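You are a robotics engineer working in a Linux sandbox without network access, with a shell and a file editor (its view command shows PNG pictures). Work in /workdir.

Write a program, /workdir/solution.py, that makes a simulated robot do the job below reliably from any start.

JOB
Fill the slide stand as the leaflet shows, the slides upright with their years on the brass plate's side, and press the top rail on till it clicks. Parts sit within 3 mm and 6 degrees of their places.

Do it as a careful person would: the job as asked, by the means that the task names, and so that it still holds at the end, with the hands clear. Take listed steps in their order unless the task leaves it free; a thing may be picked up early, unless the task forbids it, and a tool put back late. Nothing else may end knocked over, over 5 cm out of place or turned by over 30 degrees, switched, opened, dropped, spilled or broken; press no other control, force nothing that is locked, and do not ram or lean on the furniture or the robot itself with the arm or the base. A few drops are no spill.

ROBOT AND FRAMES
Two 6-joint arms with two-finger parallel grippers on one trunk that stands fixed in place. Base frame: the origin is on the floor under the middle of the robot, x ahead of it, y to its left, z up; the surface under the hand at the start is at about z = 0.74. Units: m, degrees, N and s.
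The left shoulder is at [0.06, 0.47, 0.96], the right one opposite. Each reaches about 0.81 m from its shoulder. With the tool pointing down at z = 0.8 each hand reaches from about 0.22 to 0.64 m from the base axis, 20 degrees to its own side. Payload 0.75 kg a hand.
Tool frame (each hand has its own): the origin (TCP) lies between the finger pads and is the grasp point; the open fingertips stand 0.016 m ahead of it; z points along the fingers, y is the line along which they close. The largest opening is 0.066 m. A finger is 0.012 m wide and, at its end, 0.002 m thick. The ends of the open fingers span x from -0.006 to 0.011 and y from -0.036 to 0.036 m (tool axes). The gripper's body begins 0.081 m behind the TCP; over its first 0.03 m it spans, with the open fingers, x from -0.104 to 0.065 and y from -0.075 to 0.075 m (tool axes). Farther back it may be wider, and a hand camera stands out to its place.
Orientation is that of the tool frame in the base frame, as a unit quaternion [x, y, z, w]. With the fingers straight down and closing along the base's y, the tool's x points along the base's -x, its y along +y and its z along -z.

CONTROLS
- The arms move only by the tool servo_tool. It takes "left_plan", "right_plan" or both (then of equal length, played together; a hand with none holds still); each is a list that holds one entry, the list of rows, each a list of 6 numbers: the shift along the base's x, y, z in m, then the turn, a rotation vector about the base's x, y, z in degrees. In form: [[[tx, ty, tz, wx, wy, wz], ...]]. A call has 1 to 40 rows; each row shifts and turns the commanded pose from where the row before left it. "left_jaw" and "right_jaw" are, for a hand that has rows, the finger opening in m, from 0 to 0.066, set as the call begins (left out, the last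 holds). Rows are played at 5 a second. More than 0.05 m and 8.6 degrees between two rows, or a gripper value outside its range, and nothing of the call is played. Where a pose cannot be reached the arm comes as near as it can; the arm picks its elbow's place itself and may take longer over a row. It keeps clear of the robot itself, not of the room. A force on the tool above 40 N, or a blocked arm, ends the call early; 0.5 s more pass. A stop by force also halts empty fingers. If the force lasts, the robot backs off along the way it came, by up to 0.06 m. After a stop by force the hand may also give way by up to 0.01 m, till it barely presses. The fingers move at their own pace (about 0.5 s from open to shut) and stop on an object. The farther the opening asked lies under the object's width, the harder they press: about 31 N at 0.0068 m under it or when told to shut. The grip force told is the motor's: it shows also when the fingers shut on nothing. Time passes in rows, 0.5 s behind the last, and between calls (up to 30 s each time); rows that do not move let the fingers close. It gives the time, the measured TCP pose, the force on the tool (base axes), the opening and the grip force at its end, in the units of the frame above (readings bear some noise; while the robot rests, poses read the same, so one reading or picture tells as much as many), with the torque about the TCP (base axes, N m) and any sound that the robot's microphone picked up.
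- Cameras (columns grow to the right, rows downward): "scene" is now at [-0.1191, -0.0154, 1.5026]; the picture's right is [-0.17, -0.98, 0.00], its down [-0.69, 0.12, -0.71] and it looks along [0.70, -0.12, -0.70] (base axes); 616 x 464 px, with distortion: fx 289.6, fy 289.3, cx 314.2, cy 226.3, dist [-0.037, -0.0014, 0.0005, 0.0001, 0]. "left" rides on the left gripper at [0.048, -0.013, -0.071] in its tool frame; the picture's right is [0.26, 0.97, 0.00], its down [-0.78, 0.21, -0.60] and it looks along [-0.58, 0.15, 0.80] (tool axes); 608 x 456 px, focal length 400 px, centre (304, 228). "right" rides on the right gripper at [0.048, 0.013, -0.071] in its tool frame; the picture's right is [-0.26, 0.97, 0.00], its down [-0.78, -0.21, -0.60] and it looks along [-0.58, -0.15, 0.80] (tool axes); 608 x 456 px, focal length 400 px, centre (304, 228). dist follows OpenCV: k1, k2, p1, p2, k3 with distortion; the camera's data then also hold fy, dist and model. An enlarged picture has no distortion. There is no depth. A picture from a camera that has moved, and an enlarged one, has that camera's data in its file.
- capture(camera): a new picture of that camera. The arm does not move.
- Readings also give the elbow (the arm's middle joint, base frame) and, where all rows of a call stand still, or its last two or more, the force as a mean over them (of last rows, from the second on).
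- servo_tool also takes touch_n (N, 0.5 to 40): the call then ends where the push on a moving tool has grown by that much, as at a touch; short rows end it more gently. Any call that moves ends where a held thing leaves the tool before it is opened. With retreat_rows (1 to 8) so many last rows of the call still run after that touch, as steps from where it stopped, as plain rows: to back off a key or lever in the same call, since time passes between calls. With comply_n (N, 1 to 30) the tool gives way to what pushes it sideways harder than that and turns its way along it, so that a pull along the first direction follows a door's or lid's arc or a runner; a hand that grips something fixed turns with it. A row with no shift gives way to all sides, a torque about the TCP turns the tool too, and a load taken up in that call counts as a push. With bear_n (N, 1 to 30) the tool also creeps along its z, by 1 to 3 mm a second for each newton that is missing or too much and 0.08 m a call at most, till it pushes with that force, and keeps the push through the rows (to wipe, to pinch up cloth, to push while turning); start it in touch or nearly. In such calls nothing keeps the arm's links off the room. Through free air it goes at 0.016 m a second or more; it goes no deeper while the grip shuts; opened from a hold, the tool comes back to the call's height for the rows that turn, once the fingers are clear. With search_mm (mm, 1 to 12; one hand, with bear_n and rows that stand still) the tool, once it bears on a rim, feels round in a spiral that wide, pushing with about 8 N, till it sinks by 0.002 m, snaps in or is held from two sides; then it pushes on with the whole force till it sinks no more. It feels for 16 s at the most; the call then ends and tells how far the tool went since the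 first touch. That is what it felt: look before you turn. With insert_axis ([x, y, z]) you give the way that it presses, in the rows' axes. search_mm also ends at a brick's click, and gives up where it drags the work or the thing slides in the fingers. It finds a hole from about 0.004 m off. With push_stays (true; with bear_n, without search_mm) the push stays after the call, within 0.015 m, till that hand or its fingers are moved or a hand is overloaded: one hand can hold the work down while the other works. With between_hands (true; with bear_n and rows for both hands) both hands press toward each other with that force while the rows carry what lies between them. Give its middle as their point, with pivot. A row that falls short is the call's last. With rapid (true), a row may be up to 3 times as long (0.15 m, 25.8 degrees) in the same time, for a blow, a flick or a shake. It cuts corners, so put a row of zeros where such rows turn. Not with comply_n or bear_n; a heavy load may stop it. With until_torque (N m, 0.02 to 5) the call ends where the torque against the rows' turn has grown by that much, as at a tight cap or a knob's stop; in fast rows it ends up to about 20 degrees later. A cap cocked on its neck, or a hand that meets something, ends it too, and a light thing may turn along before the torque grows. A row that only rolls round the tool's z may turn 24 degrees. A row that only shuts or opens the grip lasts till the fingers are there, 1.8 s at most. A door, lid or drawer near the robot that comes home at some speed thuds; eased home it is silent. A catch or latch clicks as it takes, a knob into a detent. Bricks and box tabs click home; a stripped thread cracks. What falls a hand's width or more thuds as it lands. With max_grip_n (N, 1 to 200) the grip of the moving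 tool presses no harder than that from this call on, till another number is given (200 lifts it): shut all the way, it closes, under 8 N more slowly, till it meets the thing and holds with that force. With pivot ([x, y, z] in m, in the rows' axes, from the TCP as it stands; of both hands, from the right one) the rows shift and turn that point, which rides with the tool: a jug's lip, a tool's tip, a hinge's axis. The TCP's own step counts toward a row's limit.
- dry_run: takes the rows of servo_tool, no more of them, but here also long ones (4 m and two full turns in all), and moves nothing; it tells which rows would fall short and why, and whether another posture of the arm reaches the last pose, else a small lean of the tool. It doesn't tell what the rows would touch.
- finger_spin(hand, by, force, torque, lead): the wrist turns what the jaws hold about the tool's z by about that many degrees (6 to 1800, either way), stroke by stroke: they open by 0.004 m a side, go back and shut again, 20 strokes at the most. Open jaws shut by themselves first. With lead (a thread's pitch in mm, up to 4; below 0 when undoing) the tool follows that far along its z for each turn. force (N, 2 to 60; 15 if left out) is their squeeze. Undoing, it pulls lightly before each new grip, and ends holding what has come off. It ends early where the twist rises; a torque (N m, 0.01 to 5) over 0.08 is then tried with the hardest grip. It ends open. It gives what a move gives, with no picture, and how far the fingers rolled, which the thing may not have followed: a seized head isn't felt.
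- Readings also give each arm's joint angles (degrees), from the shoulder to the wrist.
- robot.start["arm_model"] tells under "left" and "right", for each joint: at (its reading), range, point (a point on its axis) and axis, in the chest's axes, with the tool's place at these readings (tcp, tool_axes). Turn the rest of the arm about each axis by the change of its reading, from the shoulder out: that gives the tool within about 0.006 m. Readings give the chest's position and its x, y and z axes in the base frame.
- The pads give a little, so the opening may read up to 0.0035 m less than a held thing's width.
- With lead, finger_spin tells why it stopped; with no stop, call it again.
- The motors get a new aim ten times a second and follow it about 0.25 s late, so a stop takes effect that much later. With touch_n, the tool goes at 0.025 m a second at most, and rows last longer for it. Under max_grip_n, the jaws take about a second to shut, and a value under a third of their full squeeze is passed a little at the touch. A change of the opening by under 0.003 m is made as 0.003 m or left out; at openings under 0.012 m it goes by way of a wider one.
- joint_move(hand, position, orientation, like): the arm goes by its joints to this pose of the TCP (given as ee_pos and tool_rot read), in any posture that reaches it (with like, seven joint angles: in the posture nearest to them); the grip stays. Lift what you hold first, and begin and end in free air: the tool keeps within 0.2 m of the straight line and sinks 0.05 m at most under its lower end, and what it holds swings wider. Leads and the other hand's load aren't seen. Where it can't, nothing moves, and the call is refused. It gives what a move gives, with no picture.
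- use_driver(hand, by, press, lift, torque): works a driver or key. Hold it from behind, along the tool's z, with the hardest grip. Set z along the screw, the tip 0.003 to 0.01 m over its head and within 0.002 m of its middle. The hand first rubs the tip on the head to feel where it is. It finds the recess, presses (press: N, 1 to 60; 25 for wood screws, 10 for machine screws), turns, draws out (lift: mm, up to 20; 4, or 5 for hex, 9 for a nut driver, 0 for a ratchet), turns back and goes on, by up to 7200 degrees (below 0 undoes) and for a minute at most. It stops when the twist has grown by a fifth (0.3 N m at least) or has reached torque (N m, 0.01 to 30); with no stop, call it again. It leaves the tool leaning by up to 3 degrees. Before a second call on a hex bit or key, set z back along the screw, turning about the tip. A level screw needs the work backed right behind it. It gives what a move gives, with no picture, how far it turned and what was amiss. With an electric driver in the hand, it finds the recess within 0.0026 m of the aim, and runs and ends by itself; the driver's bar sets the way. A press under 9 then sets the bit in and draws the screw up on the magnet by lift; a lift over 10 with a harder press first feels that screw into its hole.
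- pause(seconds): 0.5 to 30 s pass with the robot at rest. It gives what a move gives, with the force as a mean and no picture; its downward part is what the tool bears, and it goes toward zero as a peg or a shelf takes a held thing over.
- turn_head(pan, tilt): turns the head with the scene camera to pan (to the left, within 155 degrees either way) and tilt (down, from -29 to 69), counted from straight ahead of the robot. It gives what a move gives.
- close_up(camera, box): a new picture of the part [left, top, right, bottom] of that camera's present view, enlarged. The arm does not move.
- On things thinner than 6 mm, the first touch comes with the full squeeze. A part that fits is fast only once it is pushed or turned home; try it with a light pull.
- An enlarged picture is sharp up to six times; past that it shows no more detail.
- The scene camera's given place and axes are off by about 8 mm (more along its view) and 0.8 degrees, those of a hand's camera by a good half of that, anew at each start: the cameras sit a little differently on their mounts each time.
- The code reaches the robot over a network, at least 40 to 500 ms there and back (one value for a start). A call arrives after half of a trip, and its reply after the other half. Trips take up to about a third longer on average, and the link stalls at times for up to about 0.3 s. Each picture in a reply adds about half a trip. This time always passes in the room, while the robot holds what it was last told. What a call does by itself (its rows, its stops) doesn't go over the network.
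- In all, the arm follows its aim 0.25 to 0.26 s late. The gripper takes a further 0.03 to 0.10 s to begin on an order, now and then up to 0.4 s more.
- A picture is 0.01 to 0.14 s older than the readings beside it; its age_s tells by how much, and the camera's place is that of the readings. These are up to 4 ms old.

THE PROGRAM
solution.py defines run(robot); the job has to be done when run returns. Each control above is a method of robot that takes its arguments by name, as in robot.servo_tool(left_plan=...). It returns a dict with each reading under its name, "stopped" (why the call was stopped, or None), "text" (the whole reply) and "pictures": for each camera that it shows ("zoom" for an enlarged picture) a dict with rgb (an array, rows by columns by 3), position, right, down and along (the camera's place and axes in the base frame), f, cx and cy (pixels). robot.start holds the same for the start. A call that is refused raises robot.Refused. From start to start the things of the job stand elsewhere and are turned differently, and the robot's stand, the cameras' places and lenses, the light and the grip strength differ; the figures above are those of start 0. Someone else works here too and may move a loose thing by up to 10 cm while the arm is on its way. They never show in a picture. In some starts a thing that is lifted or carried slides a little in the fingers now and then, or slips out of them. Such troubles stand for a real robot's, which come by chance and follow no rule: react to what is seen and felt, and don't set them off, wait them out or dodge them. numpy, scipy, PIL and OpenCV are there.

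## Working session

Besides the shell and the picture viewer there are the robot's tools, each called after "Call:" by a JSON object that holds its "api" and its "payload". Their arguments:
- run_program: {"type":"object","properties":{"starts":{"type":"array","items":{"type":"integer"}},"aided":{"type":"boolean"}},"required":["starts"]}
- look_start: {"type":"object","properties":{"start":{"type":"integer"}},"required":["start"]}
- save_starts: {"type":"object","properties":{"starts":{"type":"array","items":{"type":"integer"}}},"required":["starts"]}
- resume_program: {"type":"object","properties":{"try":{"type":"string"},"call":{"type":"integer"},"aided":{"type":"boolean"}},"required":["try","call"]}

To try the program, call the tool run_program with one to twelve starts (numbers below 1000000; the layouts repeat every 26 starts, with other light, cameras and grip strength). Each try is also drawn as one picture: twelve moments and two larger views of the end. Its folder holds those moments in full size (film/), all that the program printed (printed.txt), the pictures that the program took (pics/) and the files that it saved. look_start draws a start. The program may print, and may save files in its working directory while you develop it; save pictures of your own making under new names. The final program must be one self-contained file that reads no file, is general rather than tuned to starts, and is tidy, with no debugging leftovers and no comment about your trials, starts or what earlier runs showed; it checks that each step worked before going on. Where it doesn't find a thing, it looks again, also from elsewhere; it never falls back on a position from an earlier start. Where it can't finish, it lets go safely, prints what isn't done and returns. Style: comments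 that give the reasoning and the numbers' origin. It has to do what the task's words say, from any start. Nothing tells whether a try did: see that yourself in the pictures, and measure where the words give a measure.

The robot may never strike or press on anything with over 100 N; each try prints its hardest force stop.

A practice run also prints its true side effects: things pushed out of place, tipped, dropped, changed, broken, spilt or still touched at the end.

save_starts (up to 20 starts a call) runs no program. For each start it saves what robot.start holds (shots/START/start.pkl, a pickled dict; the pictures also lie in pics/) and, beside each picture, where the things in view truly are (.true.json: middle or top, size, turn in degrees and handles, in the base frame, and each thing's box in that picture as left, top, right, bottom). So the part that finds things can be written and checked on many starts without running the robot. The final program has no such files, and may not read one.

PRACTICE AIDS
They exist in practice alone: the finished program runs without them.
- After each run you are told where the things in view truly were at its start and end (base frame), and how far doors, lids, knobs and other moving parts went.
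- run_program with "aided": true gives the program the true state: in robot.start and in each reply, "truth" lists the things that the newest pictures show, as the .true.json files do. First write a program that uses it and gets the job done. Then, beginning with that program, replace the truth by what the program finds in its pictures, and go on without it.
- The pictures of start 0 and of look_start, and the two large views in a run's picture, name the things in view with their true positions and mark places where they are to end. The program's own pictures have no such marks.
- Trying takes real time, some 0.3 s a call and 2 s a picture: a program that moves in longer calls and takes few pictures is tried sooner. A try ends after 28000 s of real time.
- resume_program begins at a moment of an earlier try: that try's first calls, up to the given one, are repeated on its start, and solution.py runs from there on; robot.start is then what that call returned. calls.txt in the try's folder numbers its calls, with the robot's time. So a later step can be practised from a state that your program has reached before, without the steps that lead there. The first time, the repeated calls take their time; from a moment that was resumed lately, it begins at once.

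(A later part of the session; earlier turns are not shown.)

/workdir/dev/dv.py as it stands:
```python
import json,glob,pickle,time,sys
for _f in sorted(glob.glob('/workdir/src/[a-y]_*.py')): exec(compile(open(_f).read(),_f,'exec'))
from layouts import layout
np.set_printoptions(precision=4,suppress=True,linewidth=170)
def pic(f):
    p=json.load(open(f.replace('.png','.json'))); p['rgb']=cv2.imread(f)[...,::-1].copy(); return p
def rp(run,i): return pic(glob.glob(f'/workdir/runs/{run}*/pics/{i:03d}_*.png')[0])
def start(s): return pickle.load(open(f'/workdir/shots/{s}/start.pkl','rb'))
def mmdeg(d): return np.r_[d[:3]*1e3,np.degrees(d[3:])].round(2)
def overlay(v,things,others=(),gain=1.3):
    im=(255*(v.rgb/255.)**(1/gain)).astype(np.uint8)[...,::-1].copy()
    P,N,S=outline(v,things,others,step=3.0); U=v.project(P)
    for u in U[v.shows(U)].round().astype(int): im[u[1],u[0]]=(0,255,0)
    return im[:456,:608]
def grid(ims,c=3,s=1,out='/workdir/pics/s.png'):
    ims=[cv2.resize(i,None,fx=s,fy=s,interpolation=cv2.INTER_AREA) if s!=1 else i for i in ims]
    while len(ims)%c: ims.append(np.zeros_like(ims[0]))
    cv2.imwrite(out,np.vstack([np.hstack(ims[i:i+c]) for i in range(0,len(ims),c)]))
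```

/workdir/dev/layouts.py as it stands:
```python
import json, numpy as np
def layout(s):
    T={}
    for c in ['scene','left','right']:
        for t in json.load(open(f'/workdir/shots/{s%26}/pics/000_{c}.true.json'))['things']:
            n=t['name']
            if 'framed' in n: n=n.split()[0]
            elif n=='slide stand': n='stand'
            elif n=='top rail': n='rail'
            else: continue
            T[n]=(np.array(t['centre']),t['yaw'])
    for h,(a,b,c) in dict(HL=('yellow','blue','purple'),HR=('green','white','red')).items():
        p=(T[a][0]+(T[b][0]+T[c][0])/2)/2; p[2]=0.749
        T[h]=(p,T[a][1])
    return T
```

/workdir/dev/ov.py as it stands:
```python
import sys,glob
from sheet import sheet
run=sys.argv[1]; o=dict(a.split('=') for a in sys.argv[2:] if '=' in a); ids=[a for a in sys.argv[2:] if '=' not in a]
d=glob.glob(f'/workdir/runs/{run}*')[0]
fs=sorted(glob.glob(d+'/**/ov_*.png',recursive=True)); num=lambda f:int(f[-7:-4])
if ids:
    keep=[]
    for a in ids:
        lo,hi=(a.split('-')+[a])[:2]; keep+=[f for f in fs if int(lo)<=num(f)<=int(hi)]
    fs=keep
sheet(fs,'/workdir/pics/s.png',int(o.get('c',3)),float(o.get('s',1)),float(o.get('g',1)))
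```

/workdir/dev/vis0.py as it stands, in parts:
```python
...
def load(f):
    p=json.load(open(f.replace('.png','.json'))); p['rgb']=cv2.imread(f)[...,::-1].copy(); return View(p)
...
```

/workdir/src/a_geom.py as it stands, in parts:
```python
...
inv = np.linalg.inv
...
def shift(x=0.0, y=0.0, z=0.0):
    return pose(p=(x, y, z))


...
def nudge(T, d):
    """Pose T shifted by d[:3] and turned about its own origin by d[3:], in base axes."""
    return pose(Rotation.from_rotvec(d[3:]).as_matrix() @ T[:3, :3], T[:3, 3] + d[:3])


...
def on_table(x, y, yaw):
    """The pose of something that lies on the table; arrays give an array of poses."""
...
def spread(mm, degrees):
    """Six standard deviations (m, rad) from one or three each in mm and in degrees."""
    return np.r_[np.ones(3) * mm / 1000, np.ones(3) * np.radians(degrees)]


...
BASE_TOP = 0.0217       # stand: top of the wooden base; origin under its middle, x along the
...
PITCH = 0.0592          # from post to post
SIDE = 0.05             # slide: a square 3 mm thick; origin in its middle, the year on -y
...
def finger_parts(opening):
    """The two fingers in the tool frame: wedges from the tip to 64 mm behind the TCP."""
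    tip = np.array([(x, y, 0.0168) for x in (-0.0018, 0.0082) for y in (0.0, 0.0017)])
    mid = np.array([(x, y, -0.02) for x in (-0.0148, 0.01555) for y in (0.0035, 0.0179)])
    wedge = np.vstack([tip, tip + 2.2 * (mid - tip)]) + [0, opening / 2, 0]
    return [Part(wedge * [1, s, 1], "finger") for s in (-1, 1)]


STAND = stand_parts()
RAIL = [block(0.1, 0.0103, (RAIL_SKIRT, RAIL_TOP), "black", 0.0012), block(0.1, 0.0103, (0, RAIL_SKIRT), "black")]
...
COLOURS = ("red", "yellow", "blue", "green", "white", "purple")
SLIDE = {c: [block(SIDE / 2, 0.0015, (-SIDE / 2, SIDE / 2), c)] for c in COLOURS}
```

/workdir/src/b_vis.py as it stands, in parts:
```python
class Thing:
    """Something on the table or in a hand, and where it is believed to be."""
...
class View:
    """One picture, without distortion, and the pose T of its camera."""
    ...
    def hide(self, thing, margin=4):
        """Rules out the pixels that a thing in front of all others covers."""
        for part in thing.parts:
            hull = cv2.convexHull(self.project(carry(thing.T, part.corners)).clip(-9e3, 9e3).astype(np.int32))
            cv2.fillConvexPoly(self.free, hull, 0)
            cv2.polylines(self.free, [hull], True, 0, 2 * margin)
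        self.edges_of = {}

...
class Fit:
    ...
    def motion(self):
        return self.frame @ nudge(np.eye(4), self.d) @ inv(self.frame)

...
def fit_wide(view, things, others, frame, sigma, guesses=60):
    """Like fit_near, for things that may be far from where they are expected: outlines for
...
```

View /workdir/pics/s.png

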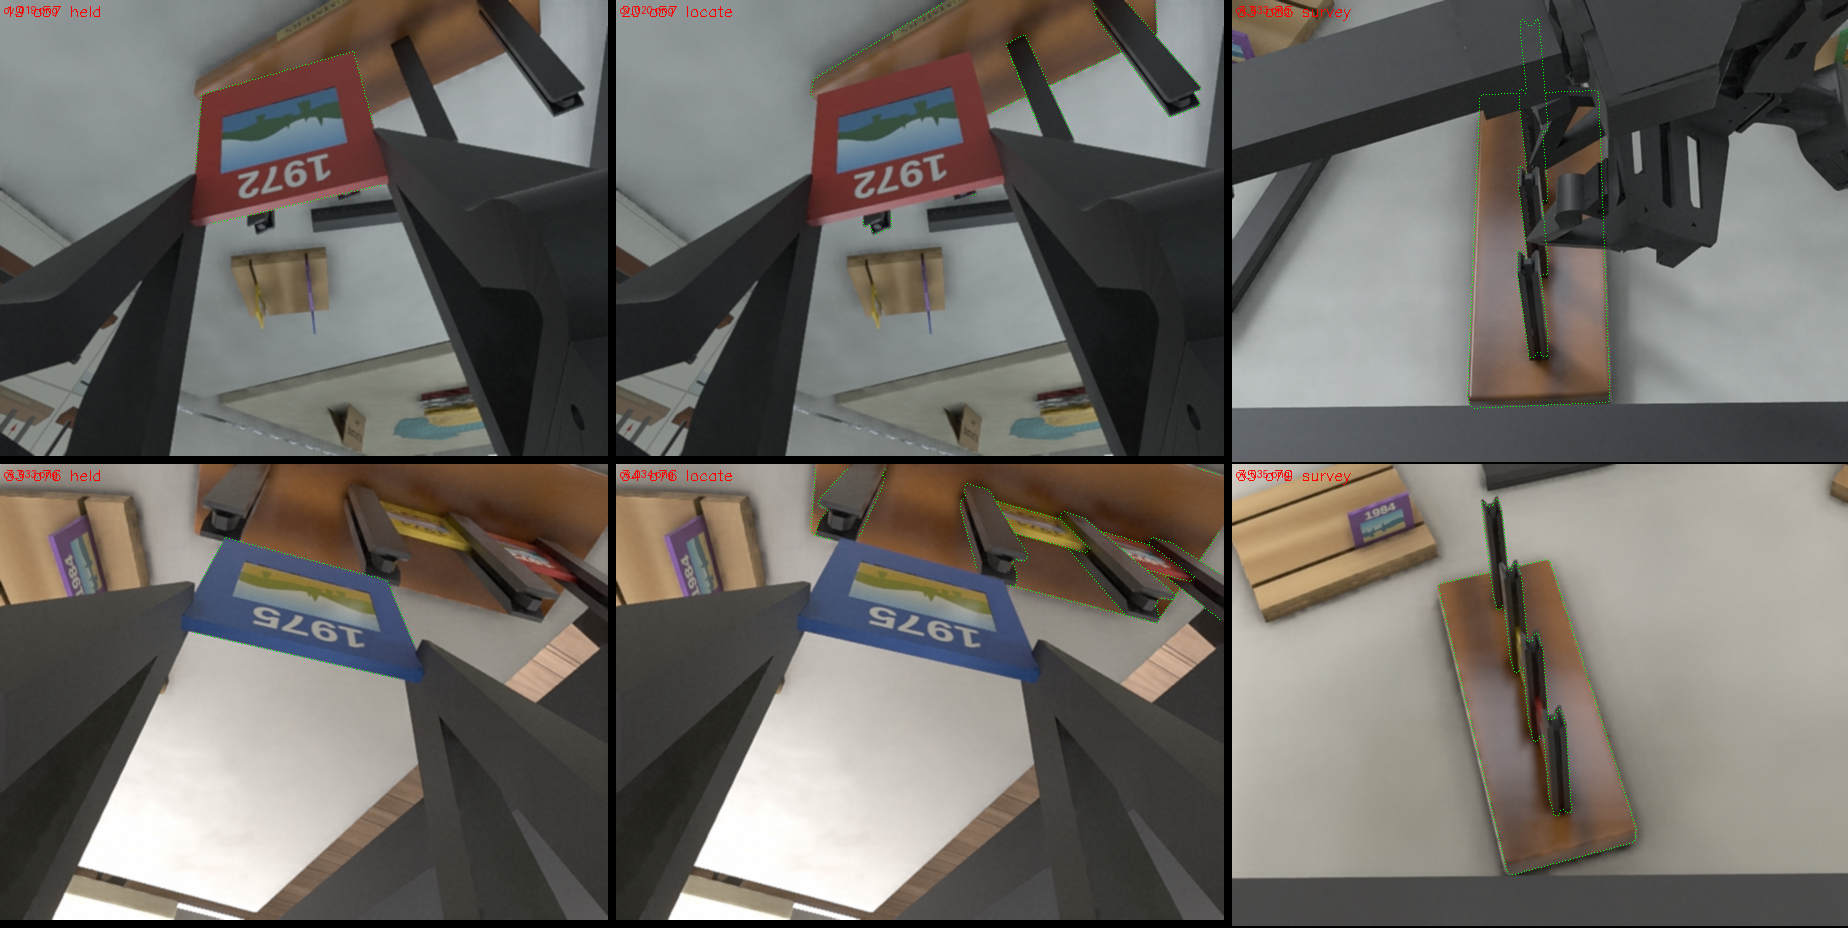

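```bash
cd /workdir/dev; grep -n -A24 -E '^--- (43|44|45|47|55) ' ../runs/012_start7/texts.txt | grep -E -- '---|left_ee|left_joint|left hand|stopped' | cut -c1-300; python3 -c "
from dv import *
s=start(0)
for j in s['arm_model']['left']['joints'] if 'joints' in s['arm_model']['left'] else s['arm_model']['left']: print(j)
print([k for k in s.keys()])"; grep -l 'out of reach' ../runs/012*/texts.txt; grep -h 'out of reach' ../runs/012_start{12,13,21}/texts.txt | cut -c1-200
```

```text
532:--- 43 servo_tool {'left_plan': 3}
534-left_ee_pos: [0.2491, 0.0512, 0.86]
540-left_joint angles: [70.8, 51.1, 0.0, 53.7, -12.4, 106.8, -20.8]
554:--- 44 servo_tool {'left_plan': 3, 'left_jaw': 0.045}
556-left_ee_pos: [0.2339, 0.0457, 0.8588]
563-left_joint angles: [72.6, 51.1, 0.0, 53.8, -11.8, 106.8, -19.2]
578:--- 45 servo_tool {'left_plan': 5}
580-left_ee_pos: [0.2362, 0.032, 0.9155]
586-left_joint angles: [72.8, 53.4, 0.0, 38.7, -12.9, 119.9, -21.7]
600---- 46 capture {'camera': 'left'}
602:--- 47 servo_tool {'left_plan': 17}
604-left_ee_pos: [0.2348, 0.0374, 0.9615]
610-left_joint angles: [72.7, 50.6, 0.0, 34.9, -13.8, 125.6, -23.3]
612-left hand out of reach, approached as far as the arm can: row 3 (row 3: joint 5 at its end (1 is at the shoulder); short by 0.009 m and 0.0 degrees)
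625---- 48 servo_tool {'right_plan': 12, 'right_jaw': 0.066}
741:--- 55 servo_tool {'left_plan': 18}
743-left_ee_pos: [0.2337, 0.0371, 0.9636]
749-left_joint angles: [72.9, 50.2, 0.0, 35.1, -13.9, 125.6, -23.9]
751-left hand out of reach, approached as far as the arm can: row 1 (row 1: joint 5 at its end (1 is at the shoulder); short by 0.029 m and 6.0 degrees)
764---- 56 servo_tool {'right_plan': 17}
at
range
point
axis
slides
tcp
tool_axes
['stopped', 'text', 'time_s', 'left_ee_pos', 'left_tool_rot', 'left_force', 'left_wrist_torque', 'left_width', 'left_finger_force', 'left_joint angles', 'left_elbow', 'right_ee_pos', 'right_tool_rot', 'right_force', 'right_wrist_torque', 'right_width', 'right_finger_force', 'right_joint angles', 'right_elbow', 'chest position', 'chest axes', 'head pan, tilt', 'pictures', 'arm_model']
../runs/012_start7/texts.txt
```

```bash
cd /workdir/dev; python3 ov.py 012_start12 83 84 85 86 70 63 c=3
```

```text
(no output)
```

View /workdir/pics/s.png

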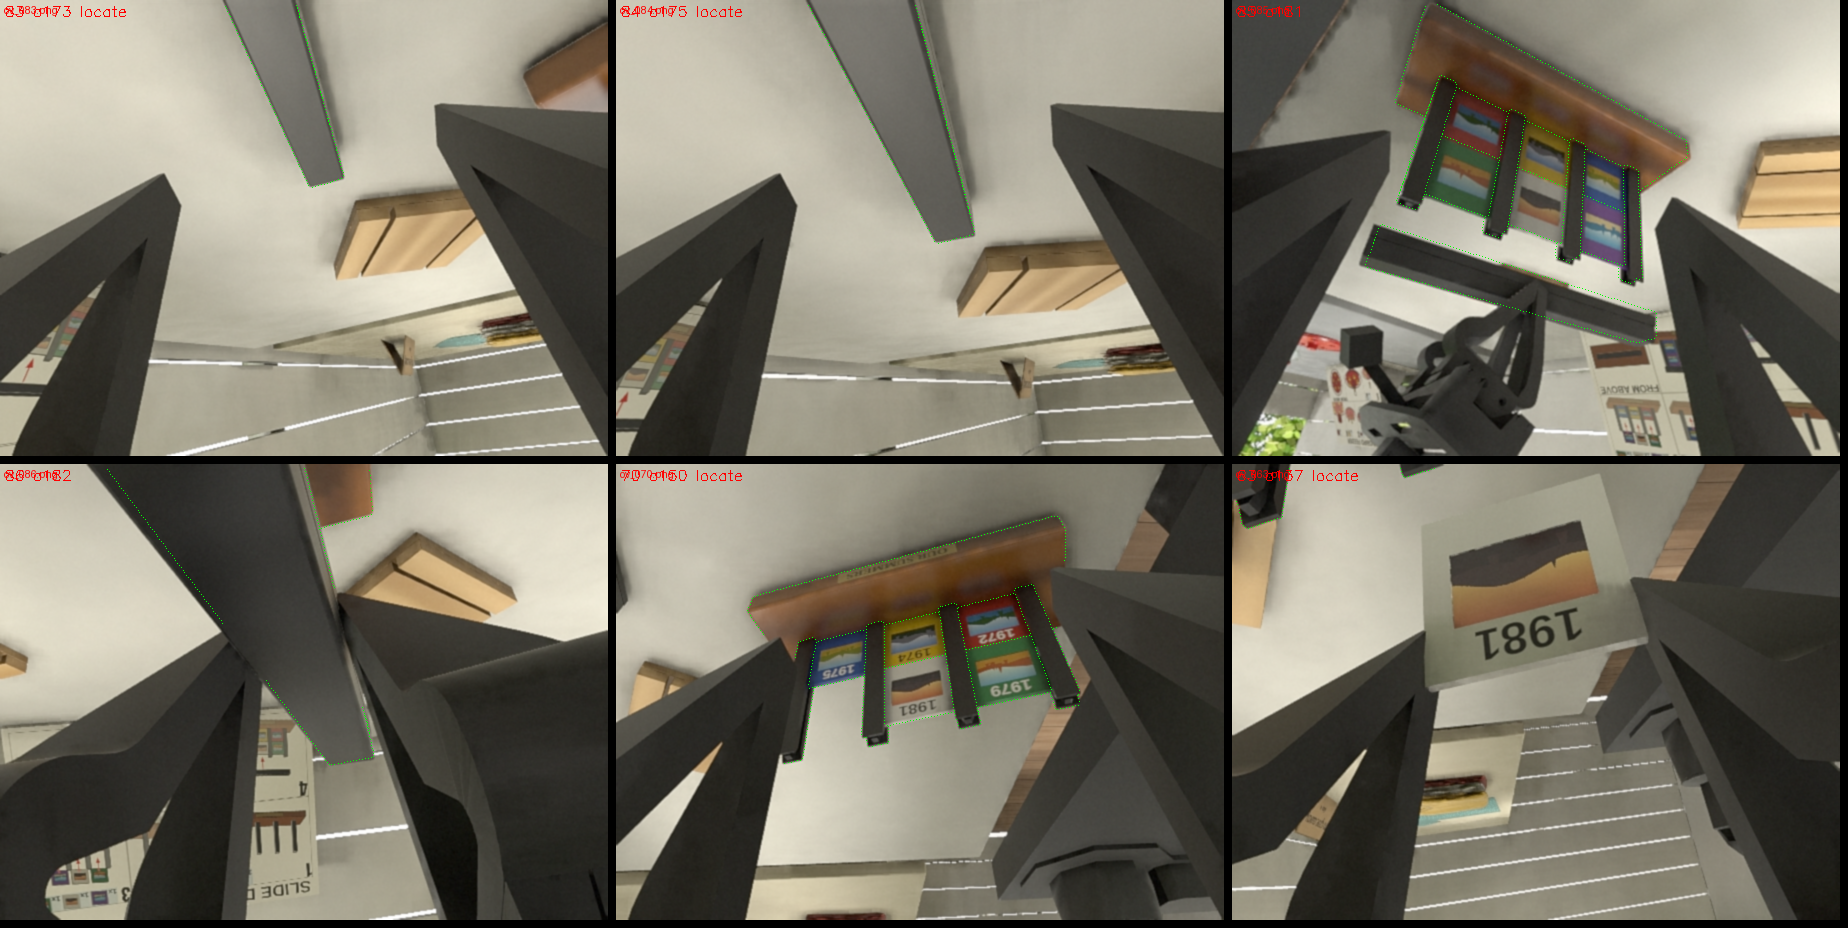

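```bash
cd /workdir/dev; cat > t6.py <<'EOF'
from dv import *
st=pickle.load(open('../runs/012_start12/state.pkl','rb'))
SLOT={c: shift(PITCH * (i % 3 - 1), 0, BASE_TOP + SIDE * (i // 3 + 0.5)) for i, c in enumerate(COLOURS)}
S=st['stand']; grp=[Thing('stand',STAND,S)]+[Thing(c,SLIDE[c],S@SLOT[c]) for c in COLOURS]
print(sorted(glob.glob('../runs/012_start12/pics/18*png')))
p=rp('012_start12',181); a=st['arms'][0]
v=View(p,a['cast']); 
read=a['aim']; err=a['errors'][-1][1]; v.T=nudge(read,err)@a['mount']
v.hide(Thing('f',finger_parts(0.066),nudge(read,err)))
f=fit_wide(v,grp,[],nudge(read,err),spread(7,3)); print(f.share,f.points,mmdeg(f.d)); v.T=inv(f.motion)@v.T
rail=Thing('rail',RAIL,S@shift(z=0.159))
f=fit_wide(v,[rail],grp,rail.T,spread(6,3)); print(f.share,f.points,mmdeg(f.d),'sd',mmdeg(np.sqrt(np.diag(inv(f.information)))))
rail.T=f.motion@rail.T
print('truth rel',(inv(on_table(0.345,0.072,18))@[0.339,0.074,0.909-0.0095,1]*1e3).round(1))
print('cam in stand',(inv(S)@v.T)[:3,3])
im=overlay(v,grp+[rail]); grid([im[150:400,100:460]],1,4)
EOF
python3 t6.py
```

```text
['../runs/012_start12/pics/181_right.png', '../runs/012_start12/pics/184_left.png', '../runs/012_start12/pics/187_left.png']
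0.11347517730496454 423 [-6.02  6.91  8.3   1.67  0.12 -1.6 ]
0.06666666666666667 120 [-2.58 -6.    4.1   1.29  2.49 -0.18] sd [4.9  4.16 1.7  2.46 0.85 2.22]
truth rel [  -5.1    3.8  159.5 1000. ]
cam in stand [-0.1161  0.2349  0.2713]
```

View /workdir/pics/s.png

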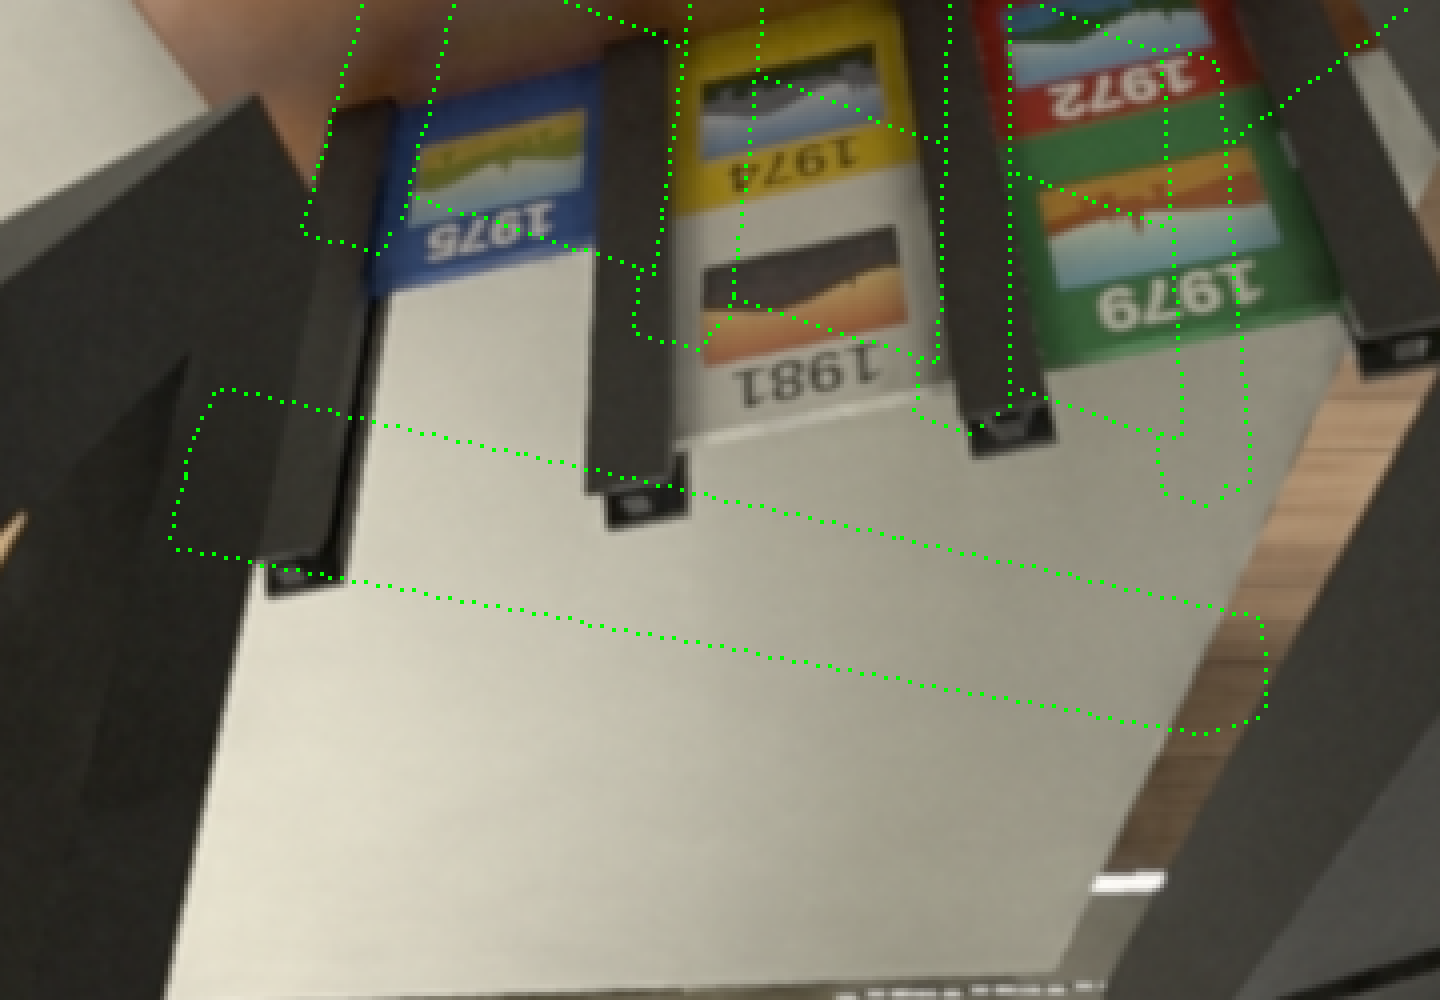

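```bash
cd /workdir/dev; ls ../runs/012_start12/pics/*.png | tail -8; tail -5 ../runs/012_start12/calls.txt; head -14 ../runs/012_start12/calls.txt; ls ../runs/012_start12/pics/ | grep png | head -30 | tr '\n' ' '
```

```text
../runs/012_start12/pics/196_left.png
../runs/012_start12/pics/198_left.png
../runs/012_start12/pics/203_left.png
../runs/012_start12/pics/207_right.png
../runs/012_start12/pics/209_right.png
../runs/012_start12/pics/216_left.png
../runs/012_start12/pics/217_right.png
../runs/012_start12/pics/218_scene.png
179 362.8 s servo_tool
180 366.1 s servo_tool
181 366.5 s capture
182 367.2 s capture
183 367.8 s capture
1 3.2 s servo_tool
2 6.8 s servo_tool
3 7.2 s capture
4 8.2 s capture
5 10.4 s turn_head
6 10.8 s capture
7 11.5 s close_up
8 12.3 s close_up
9 14.0 s close_up
10 14.9 s close_up
11 15.9 s close_up
12 22.1 s servo_tool
13 22.5 s capture
14 25.6 s servo_tool
000_left.png 000_right.png 000_scene.png 004_left.png 005_right.png 007_scene.png 008_zoom.png 009_zoom.png 010_zoom.png 011_zoom.png 012_zoom.png 016_left.png 018_left.png 027_left.png 030_left.png 032_left.png 041_left.png 044_left.png 046_left.png 054_left.png 058_right.png 061_right.png 067_right.png 072_right.png 076_right.png 078_right.png 084_right.png 088_left.png 091_left.png 097_left.png 
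```

```bash
cd /workdir/dev; sed -i "s/rp('012_start12',181)/rp('012_start12',216)/" t6.py; python3 t6.py
```

```text
['../runs/012_start12/pics/181_right.png', '../runs/012_start12/pics/184_left.png', '../runs/012_start12/pics/187_left.png']
0.8733031674208145 442 [-0.24 -2.06 -0.46 -0.62 -0.34 -0.38]
0.8931297709923665 131 [-4.12  4.33  1.42  3.77 -1.1   1.31] sd [0.23 1.69 0.68 1.12 0.45 0.93]
truth rel [  -5.1    3.8  159.5 1000. ]
cam in stand [-0.1035  0.2287  0.2669]
```

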